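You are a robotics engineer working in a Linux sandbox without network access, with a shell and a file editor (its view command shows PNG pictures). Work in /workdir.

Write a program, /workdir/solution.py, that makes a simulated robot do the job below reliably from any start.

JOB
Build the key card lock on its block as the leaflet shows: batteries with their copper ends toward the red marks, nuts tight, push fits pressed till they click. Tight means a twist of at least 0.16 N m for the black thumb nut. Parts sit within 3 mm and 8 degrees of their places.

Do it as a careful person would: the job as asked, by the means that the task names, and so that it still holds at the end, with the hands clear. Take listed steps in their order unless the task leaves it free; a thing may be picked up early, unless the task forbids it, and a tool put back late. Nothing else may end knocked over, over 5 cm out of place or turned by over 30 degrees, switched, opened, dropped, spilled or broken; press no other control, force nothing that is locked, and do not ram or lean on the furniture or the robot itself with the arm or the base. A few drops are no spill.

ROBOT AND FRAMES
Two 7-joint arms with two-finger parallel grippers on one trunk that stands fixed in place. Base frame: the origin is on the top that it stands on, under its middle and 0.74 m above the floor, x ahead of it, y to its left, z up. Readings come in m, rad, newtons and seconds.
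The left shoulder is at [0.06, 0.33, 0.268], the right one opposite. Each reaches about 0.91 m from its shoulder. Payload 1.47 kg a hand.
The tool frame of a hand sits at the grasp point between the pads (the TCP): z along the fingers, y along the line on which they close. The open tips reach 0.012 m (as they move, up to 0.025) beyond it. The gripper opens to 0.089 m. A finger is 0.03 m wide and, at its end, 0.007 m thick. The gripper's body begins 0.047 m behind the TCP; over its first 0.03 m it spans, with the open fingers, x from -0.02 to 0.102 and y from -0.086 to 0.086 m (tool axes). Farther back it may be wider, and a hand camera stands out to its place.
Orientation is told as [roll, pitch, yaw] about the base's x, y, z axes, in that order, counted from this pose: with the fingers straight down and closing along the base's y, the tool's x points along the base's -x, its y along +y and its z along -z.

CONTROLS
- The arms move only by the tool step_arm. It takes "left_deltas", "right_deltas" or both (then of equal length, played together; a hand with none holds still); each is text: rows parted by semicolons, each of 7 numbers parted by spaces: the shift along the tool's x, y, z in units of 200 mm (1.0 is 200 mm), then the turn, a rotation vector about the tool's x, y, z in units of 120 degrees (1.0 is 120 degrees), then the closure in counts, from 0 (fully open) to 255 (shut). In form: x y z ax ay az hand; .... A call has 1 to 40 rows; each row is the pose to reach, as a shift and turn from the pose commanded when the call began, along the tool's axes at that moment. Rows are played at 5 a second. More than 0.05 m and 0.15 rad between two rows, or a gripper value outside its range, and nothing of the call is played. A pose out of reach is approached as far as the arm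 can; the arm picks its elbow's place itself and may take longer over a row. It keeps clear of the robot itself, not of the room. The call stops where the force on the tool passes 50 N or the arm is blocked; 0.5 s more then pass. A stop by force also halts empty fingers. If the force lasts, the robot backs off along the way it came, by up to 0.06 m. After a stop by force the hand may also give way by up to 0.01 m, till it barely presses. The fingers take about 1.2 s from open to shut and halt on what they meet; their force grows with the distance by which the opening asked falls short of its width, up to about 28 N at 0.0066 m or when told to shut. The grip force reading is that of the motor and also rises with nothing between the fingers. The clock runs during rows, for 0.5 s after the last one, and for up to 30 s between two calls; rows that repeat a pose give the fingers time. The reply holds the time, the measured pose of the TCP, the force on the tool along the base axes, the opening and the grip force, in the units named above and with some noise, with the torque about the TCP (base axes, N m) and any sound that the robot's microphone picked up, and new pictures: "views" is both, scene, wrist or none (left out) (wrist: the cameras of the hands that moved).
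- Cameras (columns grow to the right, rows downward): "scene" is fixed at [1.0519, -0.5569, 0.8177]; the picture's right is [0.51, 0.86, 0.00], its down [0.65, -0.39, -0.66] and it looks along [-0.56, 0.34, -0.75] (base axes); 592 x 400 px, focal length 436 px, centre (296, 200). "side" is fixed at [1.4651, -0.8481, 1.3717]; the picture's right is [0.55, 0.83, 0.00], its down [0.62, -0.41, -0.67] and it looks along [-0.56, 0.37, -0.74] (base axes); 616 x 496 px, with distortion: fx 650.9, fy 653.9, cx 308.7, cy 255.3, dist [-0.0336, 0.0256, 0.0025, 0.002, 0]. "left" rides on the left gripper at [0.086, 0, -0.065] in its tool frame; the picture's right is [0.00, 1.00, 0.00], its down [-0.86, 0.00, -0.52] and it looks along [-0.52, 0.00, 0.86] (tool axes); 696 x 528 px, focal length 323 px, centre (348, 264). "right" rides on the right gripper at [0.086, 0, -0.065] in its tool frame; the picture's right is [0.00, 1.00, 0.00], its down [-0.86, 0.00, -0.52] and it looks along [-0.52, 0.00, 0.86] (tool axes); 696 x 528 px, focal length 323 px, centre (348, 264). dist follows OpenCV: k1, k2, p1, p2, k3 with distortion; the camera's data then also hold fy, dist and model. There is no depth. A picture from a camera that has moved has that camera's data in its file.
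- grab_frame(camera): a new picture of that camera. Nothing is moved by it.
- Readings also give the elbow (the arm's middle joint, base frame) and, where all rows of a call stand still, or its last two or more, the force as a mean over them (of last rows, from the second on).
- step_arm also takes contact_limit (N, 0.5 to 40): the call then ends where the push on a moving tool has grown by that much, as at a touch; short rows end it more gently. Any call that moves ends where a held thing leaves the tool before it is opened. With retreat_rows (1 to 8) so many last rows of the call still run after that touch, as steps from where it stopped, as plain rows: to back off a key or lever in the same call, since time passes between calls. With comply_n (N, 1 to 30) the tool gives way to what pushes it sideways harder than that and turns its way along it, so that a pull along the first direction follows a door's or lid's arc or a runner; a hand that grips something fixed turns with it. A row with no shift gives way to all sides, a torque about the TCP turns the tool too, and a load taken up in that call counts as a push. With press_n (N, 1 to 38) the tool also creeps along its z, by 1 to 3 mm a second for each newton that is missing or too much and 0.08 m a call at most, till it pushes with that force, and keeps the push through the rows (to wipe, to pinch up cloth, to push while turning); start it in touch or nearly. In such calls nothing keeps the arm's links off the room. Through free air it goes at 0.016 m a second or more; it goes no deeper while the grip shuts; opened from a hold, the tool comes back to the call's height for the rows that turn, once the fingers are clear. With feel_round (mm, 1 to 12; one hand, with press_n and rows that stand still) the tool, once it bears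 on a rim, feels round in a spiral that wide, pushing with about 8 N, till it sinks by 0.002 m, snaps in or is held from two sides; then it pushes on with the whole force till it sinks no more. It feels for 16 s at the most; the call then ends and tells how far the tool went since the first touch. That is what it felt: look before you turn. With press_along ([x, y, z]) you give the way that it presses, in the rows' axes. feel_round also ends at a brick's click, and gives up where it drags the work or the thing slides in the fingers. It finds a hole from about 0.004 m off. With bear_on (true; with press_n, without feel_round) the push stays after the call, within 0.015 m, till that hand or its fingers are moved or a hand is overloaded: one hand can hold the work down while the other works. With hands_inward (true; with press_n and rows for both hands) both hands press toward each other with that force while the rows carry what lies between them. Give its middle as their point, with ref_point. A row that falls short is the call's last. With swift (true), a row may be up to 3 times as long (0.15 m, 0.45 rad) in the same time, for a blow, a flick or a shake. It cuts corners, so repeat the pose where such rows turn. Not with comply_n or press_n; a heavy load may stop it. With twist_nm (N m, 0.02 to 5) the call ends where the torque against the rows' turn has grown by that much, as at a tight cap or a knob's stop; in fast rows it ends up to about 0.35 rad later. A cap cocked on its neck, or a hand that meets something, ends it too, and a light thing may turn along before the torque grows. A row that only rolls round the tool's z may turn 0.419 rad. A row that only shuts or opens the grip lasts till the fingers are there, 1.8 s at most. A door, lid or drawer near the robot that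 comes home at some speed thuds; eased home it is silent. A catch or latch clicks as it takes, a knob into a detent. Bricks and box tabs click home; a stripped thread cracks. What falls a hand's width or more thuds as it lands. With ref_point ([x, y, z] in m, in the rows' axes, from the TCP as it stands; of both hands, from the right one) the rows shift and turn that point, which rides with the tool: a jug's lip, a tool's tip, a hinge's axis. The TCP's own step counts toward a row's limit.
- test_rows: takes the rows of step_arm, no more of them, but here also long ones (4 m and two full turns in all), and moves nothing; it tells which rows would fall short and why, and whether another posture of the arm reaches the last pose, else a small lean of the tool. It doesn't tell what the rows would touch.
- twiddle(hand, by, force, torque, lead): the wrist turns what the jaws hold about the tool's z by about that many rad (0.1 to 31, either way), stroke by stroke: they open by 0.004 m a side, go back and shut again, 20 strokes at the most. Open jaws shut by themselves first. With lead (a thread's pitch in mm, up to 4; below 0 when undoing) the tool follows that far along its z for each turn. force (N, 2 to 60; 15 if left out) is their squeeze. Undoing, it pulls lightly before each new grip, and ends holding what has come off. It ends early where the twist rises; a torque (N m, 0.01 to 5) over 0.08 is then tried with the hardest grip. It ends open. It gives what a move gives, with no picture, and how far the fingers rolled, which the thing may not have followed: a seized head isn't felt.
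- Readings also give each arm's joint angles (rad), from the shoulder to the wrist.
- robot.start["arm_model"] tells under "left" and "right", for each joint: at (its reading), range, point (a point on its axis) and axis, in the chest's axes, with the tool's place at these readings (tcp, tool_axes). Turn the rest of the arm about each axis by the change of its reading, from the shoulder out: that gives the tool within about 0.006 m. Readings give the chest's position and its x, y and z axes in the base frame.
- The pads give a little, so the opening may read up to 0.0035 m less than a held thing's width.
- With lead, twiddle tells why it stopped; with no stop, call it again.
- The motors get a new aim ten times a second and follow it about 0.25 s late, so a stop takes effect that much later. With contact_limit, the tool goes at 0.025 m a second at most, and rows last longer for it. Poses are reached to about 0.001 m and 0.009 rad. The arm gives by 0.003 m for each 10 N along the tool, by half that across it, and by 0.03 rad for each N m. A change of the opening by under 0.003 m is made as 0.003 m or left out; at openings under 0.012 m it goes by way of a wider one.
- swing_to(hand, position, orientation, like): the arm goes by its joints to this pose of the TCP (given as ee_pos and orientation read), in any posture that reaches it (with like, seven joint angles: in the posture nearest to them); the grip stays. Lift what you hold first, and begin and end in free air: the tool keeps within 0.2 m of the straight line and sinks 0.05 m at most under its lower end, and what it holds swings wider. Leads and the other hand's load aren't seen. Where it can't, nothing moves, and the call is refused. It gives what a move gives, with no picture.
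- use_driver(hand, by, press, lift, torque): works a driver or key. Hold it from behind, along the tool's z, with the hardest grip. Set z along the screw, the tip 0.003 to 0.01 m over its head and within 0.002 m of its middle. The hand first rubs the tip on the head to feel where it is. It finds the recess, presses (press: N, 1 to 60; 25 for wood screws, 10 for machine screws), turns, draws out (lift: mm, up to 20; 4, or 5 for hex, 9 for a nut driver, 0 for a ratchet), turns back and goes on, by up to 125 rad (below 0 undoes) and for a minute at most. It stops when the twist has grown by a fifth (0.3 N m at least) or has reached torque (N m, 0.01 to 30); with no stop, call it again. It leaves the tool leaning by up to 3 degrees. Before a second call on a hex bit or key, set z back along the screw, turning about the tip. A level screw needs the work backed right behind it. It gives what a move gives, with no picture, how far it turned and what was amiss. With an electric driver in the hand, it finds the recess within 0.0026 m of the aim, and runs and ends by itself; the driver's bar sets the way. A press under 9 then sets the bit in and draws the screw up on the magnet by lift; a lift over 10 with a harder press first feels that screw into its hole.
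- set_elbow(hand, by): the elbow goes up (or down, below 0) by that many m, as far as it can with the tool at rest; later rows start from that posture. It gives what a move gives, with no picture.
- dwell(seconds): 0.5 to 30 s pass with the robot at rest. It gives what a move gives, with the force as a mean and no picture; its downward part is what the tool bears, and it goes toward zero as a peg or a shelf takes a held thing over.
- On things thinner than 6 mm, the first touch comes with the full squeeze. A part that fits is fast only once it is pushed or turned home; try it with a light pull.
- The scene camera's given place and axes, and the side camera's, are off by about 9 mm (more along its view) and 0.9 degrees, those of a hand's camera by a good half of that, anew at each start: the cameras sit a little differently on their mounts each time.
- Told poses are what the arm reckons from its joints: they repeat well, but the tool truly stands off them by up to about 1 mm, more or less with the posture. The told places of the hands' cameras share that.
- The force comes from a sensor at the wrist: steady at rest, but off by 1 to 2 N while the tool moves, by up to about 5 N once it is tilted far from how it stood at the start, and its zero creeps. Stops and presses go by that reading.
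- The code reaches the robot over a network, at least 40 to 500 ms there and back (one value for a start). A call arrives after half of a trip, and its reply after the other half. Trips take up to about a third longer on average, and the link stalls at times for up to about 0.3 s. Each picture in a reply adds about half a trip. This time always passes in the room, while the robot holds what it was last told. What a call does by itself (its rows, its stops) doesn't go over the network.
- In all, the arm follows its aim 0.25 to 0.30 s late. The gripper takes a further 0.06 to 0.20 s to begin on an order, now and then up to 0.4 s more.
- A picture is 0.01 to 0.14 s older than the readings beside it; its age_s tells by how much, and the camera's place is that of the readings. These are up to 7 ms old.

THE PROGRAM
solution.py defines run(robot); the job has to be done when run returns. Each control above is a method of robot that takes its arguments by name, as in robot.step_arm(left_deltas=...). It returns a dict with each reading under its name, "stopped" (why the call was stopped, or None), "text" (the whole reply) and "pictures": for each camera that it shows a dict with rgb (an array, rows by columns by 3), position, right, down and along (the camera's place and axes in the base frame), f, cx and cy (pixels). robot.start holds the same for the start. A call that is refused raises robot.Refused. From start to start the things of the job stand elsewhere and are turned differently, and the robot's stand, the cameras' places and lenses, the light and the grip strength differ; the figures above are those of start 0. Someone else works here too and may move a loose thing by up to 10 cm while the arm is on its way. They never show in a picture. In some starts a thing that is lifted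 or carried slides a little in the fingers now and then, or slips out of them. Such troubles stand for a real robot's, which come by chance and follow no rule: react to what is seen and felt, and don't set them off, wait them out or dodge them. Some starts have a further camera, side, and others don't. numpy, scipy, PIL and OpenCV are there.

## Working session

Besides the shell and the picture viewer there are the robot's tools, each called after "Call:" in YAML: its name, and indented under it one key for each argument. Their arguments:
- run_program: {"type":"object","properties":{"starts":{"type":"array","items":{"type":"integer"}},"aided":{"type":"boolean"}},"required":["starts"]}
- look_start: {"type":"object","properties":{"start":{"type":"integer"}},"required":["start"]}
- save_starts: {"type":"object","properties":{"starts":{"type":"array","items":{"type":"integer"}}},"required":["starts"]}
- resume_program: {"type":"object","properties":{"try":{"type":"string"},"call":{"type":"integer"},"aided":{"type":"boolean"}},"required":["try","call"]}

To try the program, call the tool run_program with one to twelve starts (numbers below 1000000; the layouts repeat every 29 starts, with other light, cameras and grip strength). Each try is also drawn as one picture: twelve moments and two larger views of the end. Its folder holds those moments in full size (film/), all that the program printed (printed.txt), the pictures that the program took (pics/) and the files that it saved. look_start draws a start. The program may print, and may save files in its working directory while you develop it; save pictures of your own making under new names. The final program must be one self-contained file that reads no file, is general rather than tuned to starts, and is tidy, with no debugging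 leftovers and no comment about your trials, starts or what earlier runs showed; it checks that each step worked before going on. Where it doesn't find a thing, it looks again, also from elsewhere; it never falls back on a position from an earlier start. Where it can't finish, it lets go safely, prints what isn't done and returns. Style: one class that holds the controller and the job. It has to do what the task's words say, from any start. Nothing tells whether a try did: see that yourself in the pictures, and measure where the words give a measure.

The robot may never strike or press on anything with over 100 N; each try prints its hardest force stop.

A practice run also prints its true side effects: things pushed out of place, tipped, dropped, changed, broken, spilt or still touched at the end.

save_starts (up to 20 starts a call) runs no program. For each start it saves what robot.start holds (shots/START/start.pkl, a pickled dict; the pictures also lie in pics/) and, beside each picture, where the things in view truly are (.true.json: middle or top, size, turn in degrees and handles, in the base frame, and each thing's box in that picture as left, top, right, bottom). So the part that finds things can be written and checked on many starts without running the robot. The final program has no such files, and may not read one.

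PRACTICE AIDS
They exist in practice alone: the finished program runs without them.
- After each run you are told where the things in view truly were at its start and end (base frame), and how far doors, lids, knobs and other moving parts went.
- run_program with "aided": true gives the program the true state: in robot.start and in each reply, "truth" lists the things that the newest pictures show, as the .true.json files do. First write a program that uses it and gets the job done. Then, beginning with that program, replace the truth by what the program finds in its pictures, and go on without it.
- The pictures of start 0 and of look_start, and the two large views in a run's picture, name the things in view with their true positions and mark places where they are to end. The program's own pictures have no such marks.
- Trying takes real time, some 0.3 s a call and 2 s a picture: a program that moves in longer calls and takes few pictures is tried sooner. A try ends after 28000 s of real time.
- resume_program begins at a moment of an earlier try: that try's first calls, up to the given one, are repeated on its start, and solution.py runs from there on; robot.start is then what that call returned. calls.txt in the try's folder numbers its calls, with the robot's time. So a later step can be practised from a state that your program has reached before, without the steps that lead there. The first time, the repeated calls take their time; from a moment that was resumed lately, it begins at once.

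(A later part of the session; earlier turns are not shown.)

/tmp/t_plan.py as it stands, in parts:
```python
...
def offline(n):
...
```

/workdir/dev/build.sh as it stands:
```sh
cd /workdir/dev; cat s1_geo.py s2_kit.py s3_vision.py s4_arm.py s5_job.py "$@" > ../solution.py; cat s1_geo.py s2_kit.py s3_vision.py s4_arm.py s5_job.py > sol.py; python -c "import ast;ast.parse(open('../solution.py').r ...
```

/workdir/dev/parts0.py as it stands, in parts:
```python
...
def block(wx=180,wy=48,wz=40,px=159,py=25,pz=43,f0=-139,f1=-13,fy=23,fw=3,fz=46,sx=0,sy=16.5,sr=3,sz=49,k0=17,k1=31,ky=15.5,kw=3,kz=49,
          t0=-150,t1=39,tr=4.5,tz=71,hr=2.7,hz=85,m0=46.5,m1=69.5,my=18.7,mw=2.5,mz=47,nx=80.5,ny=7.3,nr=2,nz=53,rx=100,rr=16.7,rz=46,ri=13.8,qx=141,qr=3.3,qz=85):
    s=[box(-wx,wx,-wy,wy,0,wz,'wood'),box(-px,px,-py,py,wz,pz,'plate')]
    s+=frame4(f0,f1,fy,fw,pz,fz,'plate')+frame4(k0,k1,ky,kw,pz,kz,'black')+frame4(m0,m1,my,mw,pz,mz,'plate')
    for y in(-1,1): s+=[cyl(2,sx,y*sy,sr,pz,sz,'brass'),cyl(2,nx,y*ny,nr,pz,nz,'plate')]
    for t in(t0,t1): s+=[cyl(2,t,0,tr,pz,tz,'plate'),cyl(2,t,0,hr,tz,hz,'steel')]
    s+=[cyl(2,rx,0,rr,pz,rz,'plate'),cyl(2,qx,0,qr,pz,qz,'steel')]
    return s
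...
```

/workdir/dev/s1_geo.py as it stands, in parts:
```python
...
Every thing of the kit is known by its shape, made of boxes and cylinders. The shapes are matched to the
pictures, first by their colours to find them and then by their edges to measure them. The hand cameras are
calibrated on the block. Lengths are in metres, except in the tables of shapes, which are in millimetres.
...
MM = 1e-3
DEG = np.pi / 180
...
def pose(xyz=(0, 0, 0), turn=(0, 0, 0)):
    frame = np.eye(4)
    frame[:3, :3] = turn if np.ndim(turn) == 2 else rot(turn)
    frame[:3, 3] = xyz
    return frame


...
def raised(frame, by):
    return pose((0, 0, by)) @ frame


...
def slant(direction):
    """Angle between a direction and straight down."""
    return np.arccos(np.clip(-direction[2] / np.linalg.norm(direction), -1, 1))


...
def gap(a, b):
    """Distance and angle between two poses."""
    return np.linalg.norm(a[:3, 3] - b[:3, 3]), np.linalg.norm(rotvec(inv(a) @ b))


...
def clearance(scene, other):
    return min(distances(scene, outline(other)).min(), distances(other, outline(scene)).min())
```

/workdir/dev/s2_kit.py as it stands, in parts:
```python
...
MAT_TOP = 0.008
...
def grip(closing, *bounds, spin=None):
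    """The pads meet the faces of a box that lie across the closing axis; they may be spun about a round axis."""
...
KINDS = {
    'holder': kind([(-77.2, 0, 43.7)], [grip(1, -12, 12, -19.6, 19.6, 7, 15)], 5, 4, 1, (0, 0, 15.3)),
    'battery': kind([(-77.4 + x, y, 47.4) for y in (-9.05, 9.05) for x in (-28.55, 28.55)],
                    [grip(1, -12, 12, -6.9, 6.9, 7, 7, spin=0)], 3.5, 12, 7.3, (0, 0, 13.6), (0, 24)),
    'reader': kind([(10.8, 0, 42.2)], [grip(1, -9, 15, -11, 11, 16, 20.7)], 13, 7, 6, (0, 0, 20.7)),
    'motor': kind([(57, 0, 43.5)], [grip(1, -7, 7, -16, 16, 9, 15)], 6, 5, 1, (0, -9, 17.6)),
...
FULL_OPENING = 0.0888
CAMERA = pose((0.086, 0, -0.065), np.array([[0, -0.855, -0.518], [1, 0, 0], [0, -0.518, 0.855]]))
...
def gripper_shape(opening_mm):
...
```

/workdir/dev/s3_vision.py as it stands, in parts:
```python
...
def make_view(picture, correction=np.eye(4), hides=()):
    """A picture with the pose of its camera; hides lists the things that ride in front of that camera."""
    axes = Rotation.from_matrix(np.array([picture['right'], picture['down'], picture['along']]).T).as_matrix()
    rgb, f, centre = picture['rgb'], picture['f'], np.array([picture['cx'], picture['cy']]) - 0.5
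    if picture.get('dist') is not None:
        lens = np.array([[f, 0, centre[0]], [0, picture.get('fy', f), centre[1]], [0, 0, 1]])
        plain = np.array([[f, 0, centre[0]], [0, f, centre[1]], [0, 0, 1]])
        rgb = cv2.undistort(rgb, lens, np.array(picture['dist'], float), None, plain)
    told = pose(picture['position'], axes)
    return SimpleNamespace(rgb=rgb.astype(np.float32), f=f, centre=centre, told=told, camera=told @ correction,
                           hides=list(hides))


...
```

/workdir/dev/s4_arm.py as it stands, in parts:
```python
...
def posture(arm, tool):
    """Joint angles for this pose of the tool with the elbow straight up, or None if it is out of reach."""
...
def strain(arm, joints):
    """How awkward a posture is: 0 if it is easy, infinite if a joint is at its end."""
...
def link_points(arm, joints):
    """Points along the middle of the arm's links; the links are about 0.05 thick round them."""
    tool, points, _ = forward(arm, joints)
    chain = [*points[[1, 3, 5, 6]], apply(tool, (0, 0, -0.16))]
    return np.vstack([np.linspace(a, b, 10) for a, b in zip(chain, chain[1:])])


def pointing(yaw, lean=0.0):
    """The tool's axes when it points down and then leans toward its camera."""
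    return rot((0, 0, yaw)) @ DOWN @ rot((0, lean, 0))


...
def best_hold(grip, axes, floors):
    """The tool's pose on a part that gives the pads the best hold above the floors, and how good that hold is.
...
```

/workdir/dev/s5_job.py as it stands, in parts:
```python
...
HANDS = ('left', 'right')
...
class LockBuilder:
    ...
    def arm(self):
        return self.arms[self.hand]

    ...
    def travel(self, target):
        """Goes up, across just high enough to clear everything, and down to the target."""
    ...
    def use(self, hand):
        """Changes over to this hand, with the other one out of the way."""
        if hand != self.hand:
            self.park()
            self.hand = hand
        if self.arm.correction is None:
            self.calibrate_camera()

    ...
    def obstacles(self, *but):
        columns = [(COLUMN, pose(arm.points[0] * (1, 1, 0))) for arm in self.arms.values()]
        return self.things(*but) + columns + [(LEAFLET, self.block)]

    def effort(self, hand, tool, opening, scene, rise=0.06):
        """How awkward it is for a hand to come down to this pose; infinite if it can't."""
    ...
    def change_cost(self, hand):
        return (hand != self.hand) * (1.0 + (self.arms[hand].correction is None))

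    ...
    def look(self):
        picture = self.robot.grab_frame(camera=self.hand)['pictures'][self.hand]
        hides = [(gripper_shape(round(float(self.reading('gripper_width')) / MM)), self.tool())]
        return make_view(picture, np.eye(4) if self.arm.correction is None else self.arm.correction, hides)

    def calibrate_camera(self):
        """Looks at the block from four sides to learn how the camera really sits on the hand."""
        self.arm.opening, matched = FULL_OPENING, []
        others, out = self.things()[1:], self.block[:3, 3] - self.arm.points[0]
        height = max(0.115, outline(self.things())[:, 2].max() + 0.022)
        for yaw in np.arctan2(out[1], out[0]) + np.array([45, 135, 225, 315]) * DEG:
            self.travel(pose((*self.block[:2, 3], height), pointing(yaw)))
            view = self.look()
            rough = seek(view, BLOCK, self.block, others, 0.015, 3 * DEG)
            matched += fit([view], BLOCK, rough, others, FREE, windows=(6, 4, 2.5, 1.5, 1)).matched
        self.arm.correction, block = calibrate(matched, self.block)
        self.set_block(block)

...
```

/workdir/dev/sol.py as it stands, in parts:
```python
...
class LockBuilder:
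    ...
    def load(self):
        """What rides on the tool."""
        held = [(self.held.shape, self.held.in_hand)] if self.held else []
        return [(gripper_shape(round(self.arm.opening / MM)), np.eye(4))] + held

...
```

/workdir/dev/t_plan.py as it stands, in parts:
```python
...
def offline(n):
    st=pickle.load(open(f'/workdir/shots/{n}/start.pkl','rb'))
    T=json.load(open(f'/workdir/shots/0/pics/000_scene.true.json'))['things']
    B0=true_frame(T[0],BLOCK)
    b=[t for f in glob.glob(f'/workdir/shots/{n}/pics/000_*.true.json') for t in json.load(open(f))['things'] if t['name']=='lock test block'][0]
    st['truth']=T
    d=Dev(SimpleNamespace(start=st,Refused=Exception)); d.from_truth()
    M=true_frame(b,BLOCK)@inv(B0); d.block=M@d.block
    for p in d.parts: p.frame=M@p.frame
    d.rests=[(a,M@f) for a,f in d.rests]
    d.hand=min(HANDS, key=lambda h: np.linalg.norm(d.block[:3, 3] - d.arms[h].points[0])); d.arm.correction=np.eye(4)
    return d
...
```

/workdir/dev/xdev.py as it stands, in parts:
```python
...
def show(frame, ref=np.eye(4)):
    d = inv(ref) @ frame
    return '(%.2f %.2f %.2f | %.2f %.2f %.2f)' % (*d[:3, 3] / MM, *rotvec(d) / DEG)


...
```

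View /tmp/m.png

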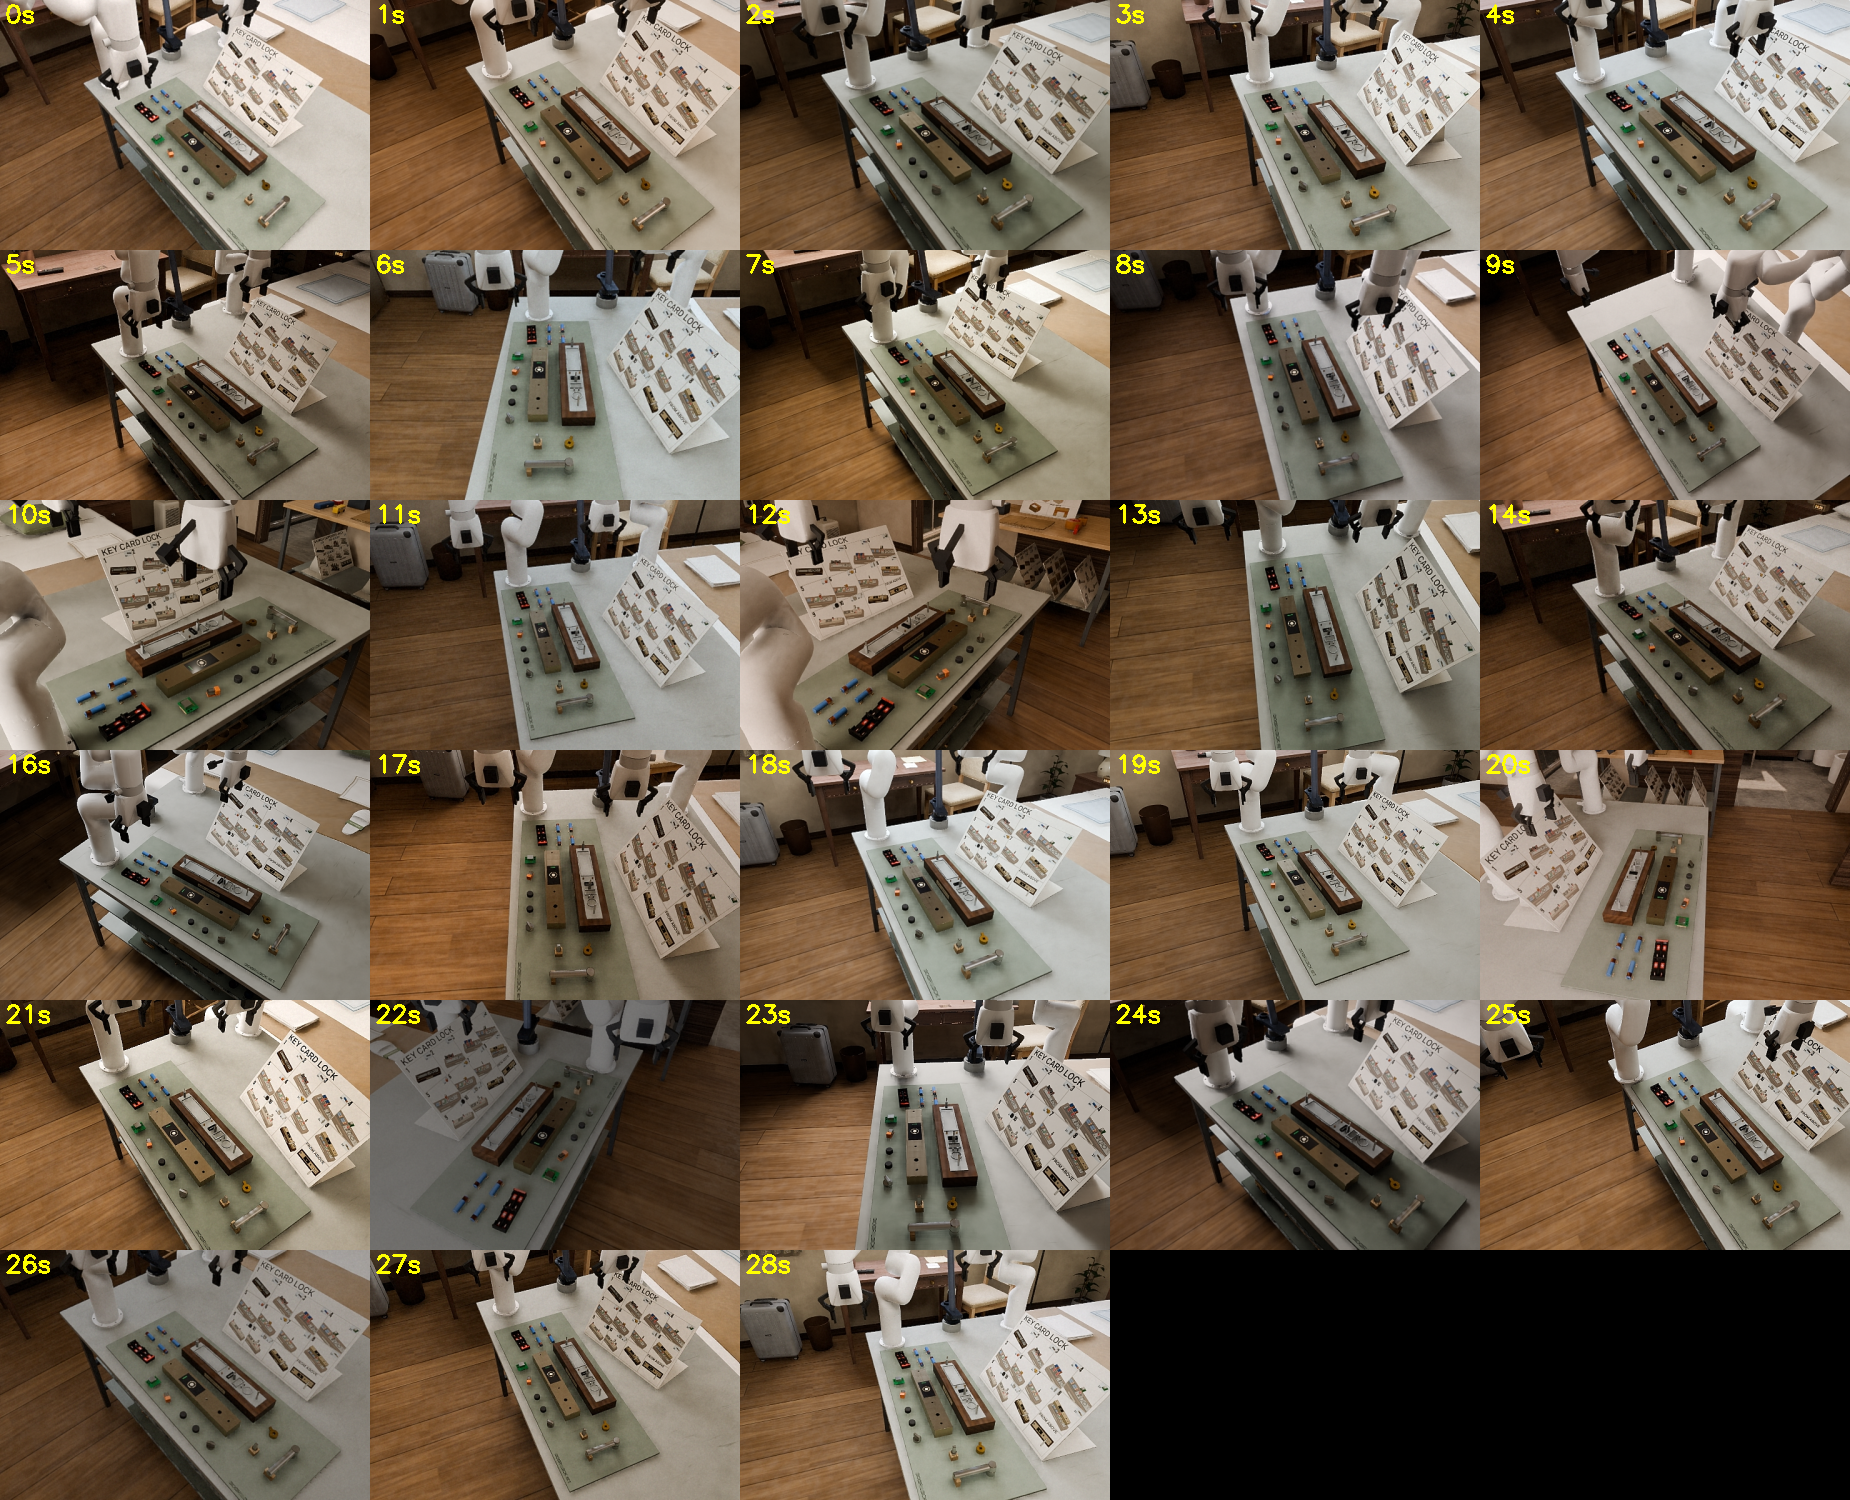

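```bash
cd /workdir && python - <<'E'
import pickle,cv2,numpy as np,glob
ims=[]
for n in (0,2,5,9,20,22):
    st=pickle.load(open(f'shots/{n}/start.pkl','rb'))
    h='left' if n in(22,) else 'right'
    im=st['pictures'][h]['rgb'].copy()
    cv2.putText(im,str(n),(5,22),0,0.8,(255,255,0),2)
    ims.append(im); print(n, im.shape, st['pictures'][h]['f'], st[h+'_ee_pos'])
ims=[cv2.resize(i,(696,528)) for i in ims]
M=np.vstack([np.hstack(ims[i:i+3]) for i in range(0,len(ims),3)])
cv2.imwrite('/tmp/m.png',M[:,:,::-1]); print(M.shape)
for n in range(29):
    try: st=pickle.load(open(f'shots/{n}/start.pkl','rb'))
    except Exception: continue
    print(n,np.round(st['pictures']['scene']['position'],2),round(st['pictures']['scene']['f']),[ (round(st['pictures'][h]['f']),st['pictures'][h]['rgb'].shape[:2],st['pictures'][h].get('dist') is not None) for h in('left','right')])
E
```

```text
0 (528, 696, 3) 323.3 [0.4752, -0.3814, 0.3009]
2 (528, 696, 3) 323.3 [0.3683, -0.5243, 0.3201]
5 (528, 696, 3) 323.3 [0.3824, -0.4431, 0.3022]
9 (528, 696, 3) 323.3 [0.6652, -0.3298, 0.2167]
20 (528, 696, 3) 323.3 [0.2566, -0.2959, 0.2846]
22 (528, 696, 3) 323.3 [0.4569, 0.4215, 0.3079]
(1056, 2088, 3)
0 [ 1.05 -0.56  0.82] 436 [(323, (528, 696), False), (323, (528, 696), False)]
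1 [ 1.06 -0.5   0.81] 478 [(323, (528, 696), False), (323, (528, 696), False)]
2 [ 1.13 -0.78  0.67] 501 [(323, (528, 696), False), (323, (528, 696), False)]
3 [ 1.26 -0.4   0.63] 473 [(323, (528, 696), False), (323, (528, 696), False)]
4 [ 1.16 -0.57  0.69] 498 [(323, (528, 696), False), (323, (528, 696), False)]
5 [ 1.25 -0.98  0.87] 550 [(323, (528, 696), False), (323, (528, 696), False)]
6 [ 1.23 -0.4   0.68] 462 [(323, (528, 696), False), (323, (528, 696), False)]
7 [ 1.2  -1.06  0.92] 550 [(323, (528, 696), False), (323, (528, 696), False)]
8 [ 1.13 -0.31  0.8 ] 443 [(323, (528, 696), False), (323, (528, 696), False)]
9 [1.11 0.71 1.21] 550 [(323, (528, 696), False), (323, (528, 696), False)]
10 [-0.01 -0.87  0.66] 550 [(323, (528, 696), False), (323, (528, 696), False)]
11 [ 1.5  -0.46  0.92] 550 [(323, (528, 696), False), (323, (528, 696), False)]
12 [-0.1  -0.72  0.6 ] 500 [(323, (528, 696), False), (323, (528, 696), False)]
13 [ 1.03 -0.4   0.89] 433 [(323, (528, 696), False), (323, (528, 696), False)]
14 [ 1.08 -0.73  0.67] 465 [(323, (528, 696), False), (323, (528, 696), False)]
16 [ 0.99 -0.99  1.06] 550 [(323, (528, 696), False), (323, (528, 696), False)]
17 [ 1.17 -0.2   0.77] 441 [(323, (528, 696), False), (323, (528, 696), False)]
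18 [ 1.27 -0.3   0.64] 418 [(323, (528, 696), False), (323, (528, 696), False)]
19 [ 1.56 -0.4   0.85] 550 [(323, (528, 696), False), (323, (528, 696), False)]
20 [ 0.79 -0.86  0.67] 427 [(323, (528, 696), False), (323, (528, 696), False)]
21 [ 1.09 -0.45  0.85] 472 [(323, (528, 696), False), (323, (528, 696), False)]
22 [1.16 0.35 0.75] 487 [(323, (528, 696), False), (323, (528, 696), False)]
23 [ 1.31 -0.13  0.65] 471 [(323, (528, 696), False), (323, (528, 696), False)]
24 [ 1.02 -0.76  0.74] 501 [(323, (528, 696), False), (323, (528, 696), False)]
25 [ 1.   -0.64  0.93] 500 [(323, (528, 696), False), (323, (528, 696), False)]
26 [ 0.98 -0.78  0.83] 486 [(323, (528, 696), False), (323, (528, 696), False)]
27 [ 1.39 -0.51  1.04] 550 [(323, (528, 696), False), (323, (528, 696), False)]
28 [ 1.22 -0.49  0.67] 431 [(323, (528, 696), False), (323, (528, 696), False)]
```

View /tmp/m.png

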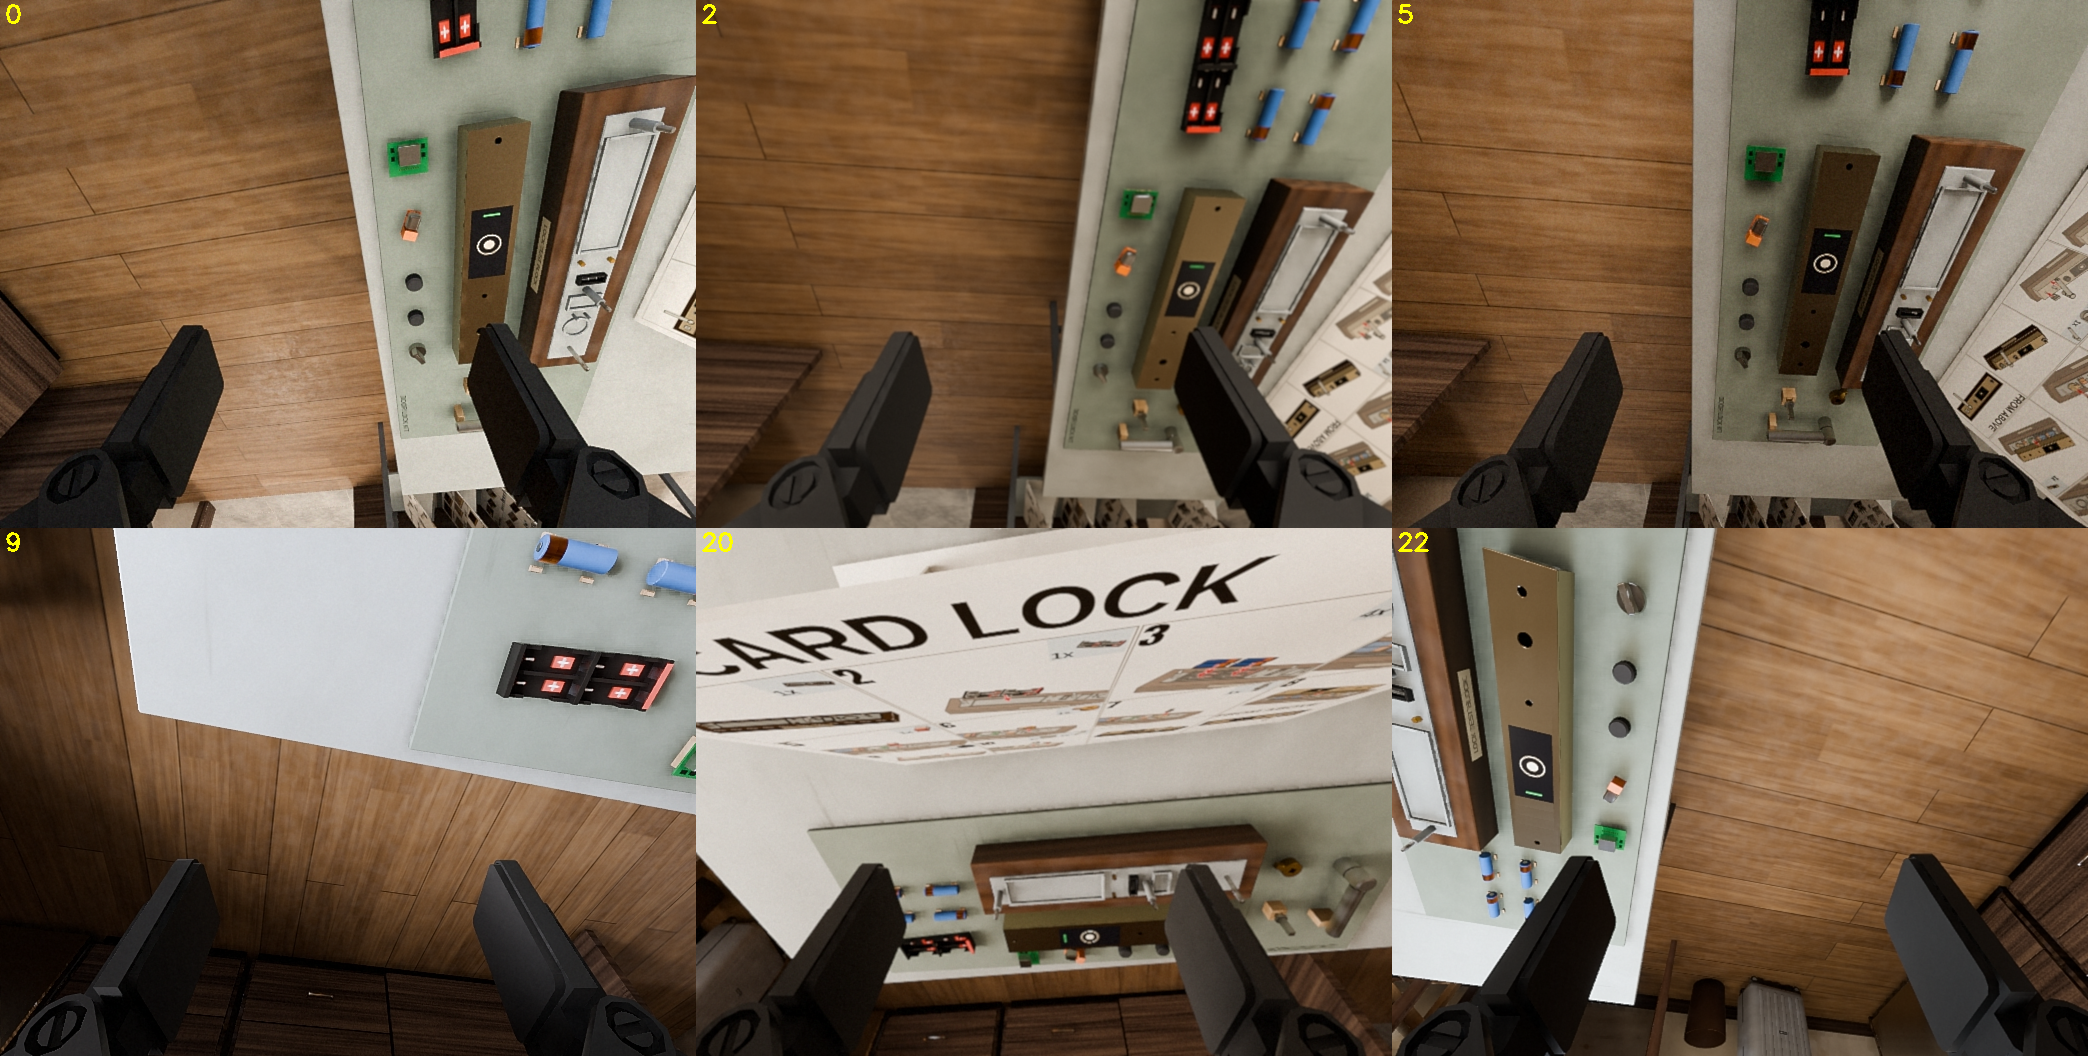

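```bash
cd /workdir/dev
python - <<'E'
s=open('s4_arm.py').read()
s=s.replace('''    """Points along the middle of the arm's links; the links are about 0.05 thick round them."""''','''    """Points along the middle of the arm's links beyond the shoulder; the links are about 0.05 thick round them."""''')
s=s.replace("return np.vstack([np.linspace(a, b, 10) for a, b in zip(chain, chain[1:])])","return np.vstack([np.linspace(a, b, 10) for a, b in zip(chain, chain[1:])])[5:]")
open('s4_arm.py','w').write(s)
s=open('s2_kit.py').read()
s=s.replace("[grip(1, -12, 12, -6.9, 6.9, 7, 7, spin=0)], 3.5, 12","[grip(1, -7, 7, -6.9, 6.9, 7, 7, spin=0)], 2.5, 12")
open('s2_kit.py','w').write(s)
s=open('s5_job.py').read()
s=s.replace('''    def calibrate_camera(self):''','''    def look_at(self, point, distance=0.3, floor=0.12):
        """Takes a picture of this point from above, with the hand that gets there most easily."""
        options = []
        for yaw in np.arange(0, 360, 30) * DEG:
            for lean in np.array([-15, 0, 20, 35]) * DEG:
                turn = pointing(yaw, lean)
                ray = turn @ CAMERA[:3, :3] @ (0, -0.196, 0.981)
                tool = pose(point - distance * ray - turn @ CAMERA[:3, 3], turn)
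                tool = raised(tool, max(0.0, floor - tool[2, 3]))
                for hand in HANDS:
                    cost = self.effort(hand, tool, FULL_OPENING, self.obstacles(), 0) + self.change_cost(hand)
                    options.append((cost + 3 * slant(ray) ** 2 + 0.1 * gap(self.arms[hand].aim, tool)[1], hand, tool))
        cost, hand, tool = min(options, key=lambda option: option[0])
        if cost == np.inf:
            return None
        self.use(hand)
        self.arm.opening = FULL_OPENING
        self.travel(tool)
        return self.look()

    def calibrate_camera(self):''')
open('s5_job.py','w').write(s)
E
sh build.sh; python t_plan.py 0 9 20 22 2>&1 | cut -c1-150
```

```text
== start 0
PLAN holder right cost 0.75 lean 0/0 x-axis [ 1. -0. -0.] tip [-0.    0.    5.25] 0.1 s at 0 s
PLAN battery right cost 1.88 lean 0/0 x-axis [ 1. -0.  0.] tip [ 0.  -0.   2.5] 0.3 s at 0 s
PLAN battery right cost 0.91 lean 0/0 x-axis [ 1. -0.  0.] tip [ 0.  -0.   2.5] 0.3 s at 0 s
PLAN battery right cost 0.94 lean 0/0 x-axis [ 1. -0.  0.] tip [ 0.  -0.   2.5] 0.3 s at 0 s
PLAN battery right cost 2.44 lean 8/8 x-axis [ 0.99 -0.    0.13] tip [ 4.36 -0.    4.55] 0.3 s at 0 s
PLAN reader right cost 0.01 lean 0/0 x-axis [ 1. -0. -0.] tip [ 3.   0.  13.1] 0.0 s at 0 s
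PLAN motor right cost 0.59 lean 0/0 x-axis [ 1. -0. -0.] tip [-0.  0.  6.] 0.0 s at 0 s
PLAN follower right cost 2.05 lean 30/30 x-axis [ 0.87 -0.    0.5 ] tip [12.39  0.   12.04] 0.1 s at 0 s
PLAN spindle right cost 1.11 lean 23/23 x-axis [ 0.92 -0.    0.38] tip [ 9.47  0.   33.83] 0.2 s at 0 s
PLAN cover right cost 0.00 lean 0/0 x-axis [ 1. -0. -0.] tip [-0.  0. 11.] 0.0 s at 0 s
PLAN nut right cost 0.14 lean 0/0 x-axis [-0.26 -0.97 -0.  ] tip [0. 0. 3.] 0.2 s at 0 s
PLAN nut right cost 0.14 lean 0/0 x-axis [-0.5  -0.87 -0.  ] tip [0. 0. 3.] 0.2 s at 0 s
PLAN turn right cost 0.80 lean 7/7 x-axis [ 0.99 -0.    0.13] tip [ 0.72  0.   12.55] 0.1 s at 0 s
PLAN lever right cost 3.54 lean 45/45 x-axis [-0.  1.  0.] tip [  6.36 -27.    26.64] 0.4 s at 0 s
== start 9
PLAN holder right cost 2.33 lean 0/0 x-axis [ 1. -0. -0.] tip [-0.    0.    5.25] 0.1 s at 0 s
PLAN battery right cost 1.59 lean 0/0 x-axis [-1.  0. -0.] tip [0.  0.  2.5] 0.3 s at 0 s
PLAN battery right cost 0.65 lean 0/0 x-axis [ 1. -0.  0.] tip [ 0.  -0.   2.5] 0.3 s at 0 s
PLAN battery right cost 0.48 lean 0/0 x-axis [ 1. -0.  0.] tip [ 0.  -0.   2.5] 0.3 s at 0 s
PLAN battery right cost 1.46 lean 0/0 x-axis [ 1. -0.  0.] tip [ 0.  -0.   2.5] 0.3 s at 0 s
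PLAN reader right cost 1.05 lean 7/7 x-axis [ 0.99 -0.    0.13] tip [ 3.42  0.   15.13] 0.1 s at 0 s
PLAN motor left cost 1.92 lean 7/7 x-axis [-0.99  0.    0.13] tip [-4.55  0.    8.06] 0.1 s at 0 s
PLAN follower left cost 0.75 lean 0/0 x-axis [-1.  0. -0.] tip [0.  0.  4.5] 0.1 s at 0 s
PLAN spindle left cost 0.00 lean 0/0 x-axis [ 0. -1. -0.] tip [ 0.  0. 29.] 0.0 s at 0 s
PLAN cover left cost 0.00 lean 0/0 x-axis [-1.  0. -0.] tip [ 0.  0. 11.] 0.0 s at 0 s
PLAN nut left cost 0.20 lean 0/0 x-axis [ 0.97  0.26 -0.  ] tip [-0. -0.  3.] 0.3 s at 0 s
PLAN nut left cost 0.15 lean 0/0 x-axis [ 0.87  0.5  -0.  ] tip [-0. -0.  3.] 0.3 s at 0 s
PLAN turn left cost 0.27 lean 0/0 x-axis [ 1. -0. -0.] tip [-0.   0.  10.5] 0.0 s at 0 s
PLAN lever left cost 0.00 lean 0/0 x-axis [ 0. -1. -0.] tip [  0. -27.  24.] 0.1 s at 0 s
== start 20
PLAN holder right cost 0.33 lean 0/0 x-axis [ 1. -0. -0.] tip [-0.    0.    5.25] 0.0 s at 0 s
PLAN battery right cost 1.59 lean 0/0 x-axis [-1.  0. -0.] tip [0.  0.  2.5] 0.3 s at 0 s
PLAN battery right cost 0.65 lean 0/0 x-axis [-1.  0. -0.] tip [0.  0.  2.5] 0.2 s at 0 s
PLAN battery right cost 0.48 lean 0/0 x-axis [ 1. -0.  0.] tip [ 0.  -0.   2.5] 0.3 s at 0 s
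PLAN battery right cost 1.46 lean 0/0 x-axis [ 1. -0.  0.] tip [ 0.  -0.   2.5] 0.3 s at 0 s
PLAN reader right cost 0.01 lean 0/0 x-axis [-1.  0. -0.] tip [ 3.   0.  13.1] 0.0 s at 0 s
PLAN motor right cost 0.59 lean 0/0 x-axis [-1.  0. -0.] tip [0. 0. 6.] 0.0 s at 0 s
PLAN follower right cost 0.75 lean 0/0 x-axis [ 1. -0. -0.] tip [-0.   0.   4.5] 0.1 s at 0 s
PLAN spindle right cost 0.00 lean 0/0 x-axis [ 0. -1. -0.] tip [ 0.  0. 29.] 0.1 s at 0 s
PLAN cover right cost 0.00 lean 0/0 x-axis [-1.  0. -0.] tip [ 0.  0. 11.] 0.0 s at 0 s
PLAN nut right cost 0.14 lean 0/0 x-axis [-1.  0. -0.] tip [0. 0. 3.] 0.1 s at 0 s
PLAN nut right cost 0.14 lean 0/0 x-axis [-1.  0. -0.] tip [0. 0. 3.] 0.1 s at 0 s
PLAN turn right cost 0.23 lean 0/0 x-axis [-1.  0. -0.] tip [ 0.   0.  10.5] 0.1 s at 0 s
PLAN lever right cost 0.00 lean 0/0 x-axis [ 0. -1. -0.] tip [  0. -27.  24.] 0.1 s at 0 s
== start 22
PLAN holder left cost 1.68 lean 15/15 x-axis [-0.97 -0.    0.26] tip [-1.55  0.    9.09] 0.1 s at 0 s
PLAN none battery
PLAN battery left cost 1.05 lean 7/7 x-axis [-0.99 -0.    0.13] tip [-4.36  0.    4.55] 0.3 s at 0 s
PLAN battery left cost 3.28 lean 22/22 x-axis [-0.92 -0.    0.38] tip [-7.04  0.    8.29] 0.3 s at 0 s
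PLAN none battery
PLAN reader left cost 0.01 lean 0/0 x-axis [-1. -0. -0.] tip [ 3.   0.  13.1] 0.0 s at 0 s
PLAN motor left cost 0.59 lean 0/0 x-axis [-1. -0. -0.] tip [0. 0. 6.] 0.0 s at 0 s
PLAN follower left cost 1.73 lean 8/8 x-axis [-0.99 -0.   -0.13] tip [11.49  0.    6.47] 0.1 s at 0 s
PLAN spindle left cost 0.66 lean 8/8 x-axis [-0.99 -0.   -0.13] tip [ 2.46  0.   29.98] 0.1 s at 0 s
PLAN cover left cost 0.00 lean 0/0 x-axis [-1. -0. -0.] tip [ 0.  0. 11.] 0.0 s at 0 s
PLAN nut left cost 0.14 lean 0/0 x-axis [-1. -0. -0.] tip [0. 0. 3.] 0.1 s at 0 s
PLAN nut left cost 0.14 lean 0/0 x-axis [-1. -0. -0.] tip [0. 0. 3.] 0.1 s at 0 s
PLAN turn left cost 0.52 lean 0/0 x-axis [-1. -0. -0.] tip [ 0.   0.  10.5] 0.0 s at 0 s
PLAN lever left cost 1.00 lean 21/21 x-axis [-0.07 -0.97  0.25] tip [  2.25 -29.33  24.6 ] 0.2 s at 0 s
```

```bash
cd /workdir/dev && cat > /tmp/t1.py <<'E'
import sys; sys.argv=['x']
exec(open('/workdir/dev/t_plan.py').read().split("if __name__")[0])
d=offline(22)
h=[p for p in d.parts if p.name=='holder'][0]; h.frame=d.block@KINDS['holder'].seats[0]; h.seat=KINDS['holder'].seats[0]
kind=KINDS['battery']; g=kind.grips[0]
for part in [p for p in d.parts if p.name=='battery']:
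  print('battery',show(part.frame,d.block),'dist',np.linalg.norm(part.frame[:2,3]-d.arms['left'].points[0][:2]))
  for seat in kind.seats[:1]:
    place=d.block@seat
    for sgn in (1,-1):
      for lean in (-30,-22.5,-15,15,22.5,30,37.5):
        axes=(pointing(0 if sgn>0 else np.pi,lean*DEG))
        grasp,q=best_hold(g,axes,[(part.frame,MAT_TOP+2*MM),(place,place[2,3]+kind.floor)])
        t=part.frame@grasp; j=posture(d.arm,t)
        if j is None: continue
        t2=place@grasp; j2=posture(d.arm,t2)
        print('  ',sgn,lean,'q %.2f'%q,'pick strain %.2f %.2f'%(strain(d.arm,j),strain(d.arm,posture(d.arm,raised(t,.06)))),j,'clear %.1f'%(clearance(d.obstacles(part),[(gripper_shape(32),t)])/MM),'place %.2f'%strain(d.arm,j2),j2[6] if j2 is not None else None,'%.1f'%(clearance(d.obstacles(part),[(gripper_shape(23),t2)])/MM))
E
python /tmp/t1.py
```

```text
battery (-330.39 -29.32 0.00 | 0.00 0.00 0.00) dist 0.8021518799055581
   1 22.5 q 0.43 pick strain 0.43 0.43 [ 0.41  1.22  0.    0.8  -0.07  0.73  0.17] clear 8.6 place 0.05 0.4668777460547058 1.5
   1 30 q 0.33 pick strain 0.00 0.00 [ 0.4   1.1   0.    1.1  -0.15  0.43  0.24] clear 8.4 place 0.21 0.9375997816877248 1.5
   1 37.5 q 0.30 pick strain 0.11 0.03 [ 0.39  1.05  0.    1.26 -0.35  0.19  0.43] clear 8.7 place 0.24 1.777148002699767 1.5
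   -1 -30 q 0.33 pick strain 0.44 0.46 [ 0.4   1.1   0.    1.1  -0.15  0.43 -2.9 ] clear 8.9 place 0.21 -2.2039933257128848 1.5
   -1 -22.5 q 0.43 pick strain inf inf [ 0.41  1.22  0.    0.8  -0.07  0.73 -2.97] clear 9.5 place 0.27 -2.6745215225409344 1.5
battery (-245.34 -29.12 0.00 | 0.00 0.00 180.00) dist 0.7177789726872607
   1 -30 q 0.33 pick strain 0.37 0.36 [ 0.4   0.8   0.    1.64 -0.33  0.18 -2.71] clear -8.6 place inf None 2.0
   1 -22.5 q 0.43 pick strain 0.44 0.46 [ 0.42  0.84  0.    1.51 -0.13  0.41 -2.89] clear -4.7 place 0.00 0.15539457814452717 1.6
   1 -15 q 0.65 pick strain inf inf [ 0.42  0.91  0.    1.32 -0.06  0.65 -2.96] clear 5.6 place 0.00 0.16074365173889804 1.5
   -1 15 q 0.65 pick strain 0.00 0.00 [ 0.42  0.91  0.    1.32 -0.06  0.65  0.18] clear 7.6 place inf -2.980741358818461 1.6
   -1 22.5 q 0.43 pick strain 0.00 0.00 [ 0.42  0.84  0.    1.51 -0.13  0.41  0.25] clear 8.6 place inf -2.9860895150922047 1.5
   -1 30 q 0.33 pick strain 0.12 0.02 [ 0.4   0.8   0.    1.65 -0.33  0.18  0.43] clear 8.4 place inf None 1.6
   -1 37.5 q 0.30 pick strain 0.26 0.21 [ 0.33  0.81  0.    1.66 -1.01  0.04  1.05] clear 7.3 place inf None 1.8
battery (-329.93 -84.90 0.00 | 0.00 0.00 180.00) dist 0.7970878950919515
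   1 -30 q 0.33 pick strain inf inf [ 0.33  1.07  0.    1.15 -0.07  0.4  -3.04] clear 8.9 place inf None 2.0
   1 -22.5 q 0.43 pick strain inf inf [ 0.33  1.18  0.    0.88 -0.03  0.69 -3.07] clear 9.5 place 0.00 0.15539457814452717 1.6
   -1 22.5 q 0.43 pick strain 0.24 0.24 [ 0.33  1.18  0.    0.88 -0.03  0.69  0.07] clear 8.6 place inf -2.9860895150922047 1.5
   -1 30 q 0.33 pick strain 0.00 0.00 [ 0.33  1.07  0.    1.15 -0.07  0.4   0.1 ] clear 8.4 place inf None 1.6
   -1 37.5 q 0.30 pick strain 0.15 0.07 [ 0.32  1.03  0.    1.31 -0.17  0.15  0.2 ] clear 8.7 place inf None 1.8
battery (-245.14 -83.71 0.00 | 0.00 0.00 0.00) dist 0.7124707908882374
   1 15 q 0.65 pick strain 0.00 0.00 [ 0.34  0.89  0.    1.36 -0.03  0.63  0.08] clear 7.6 place 0.00 0.3058700346002121 1.5
   1 22.5 q 0.43 pick strain 0.00 0.00 [ 0.34  0.82  0.    1.55 -0.06  0.38  0.11] clear 8.6 place 0.05 0.4668777460547058 1.5
   1 30 q 0.33 pick strain 0.15 0.05 [ 0.33  0.79  0.    1.69 -0.16  0.15  0.2 ] clear 8.4 place 0.21 0.9375997816877248 1.5
   -1 -30 q 0.33 pick strain inf inf [ 0.33  0.79  0.    1.69 -0.16  0.15 -2.94] clear -2.3 place 0.21 -2.2039933257128848 1.5
   -1 -22.5 q 0.43 pick strain inf inf [ 0.34  0.82  0.    1.54 -0.06  0.38 -3.03] clear 9.5 place 0.27 -2.6745215225409344 1.5
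   -1 -15 q 0.65 pick strain inf inf [ 0.34  0.89  0.    1.36 -0.03  0.63 -3.06] clear 7.6 place 0.38 -2.8355528799356198 1.5
```

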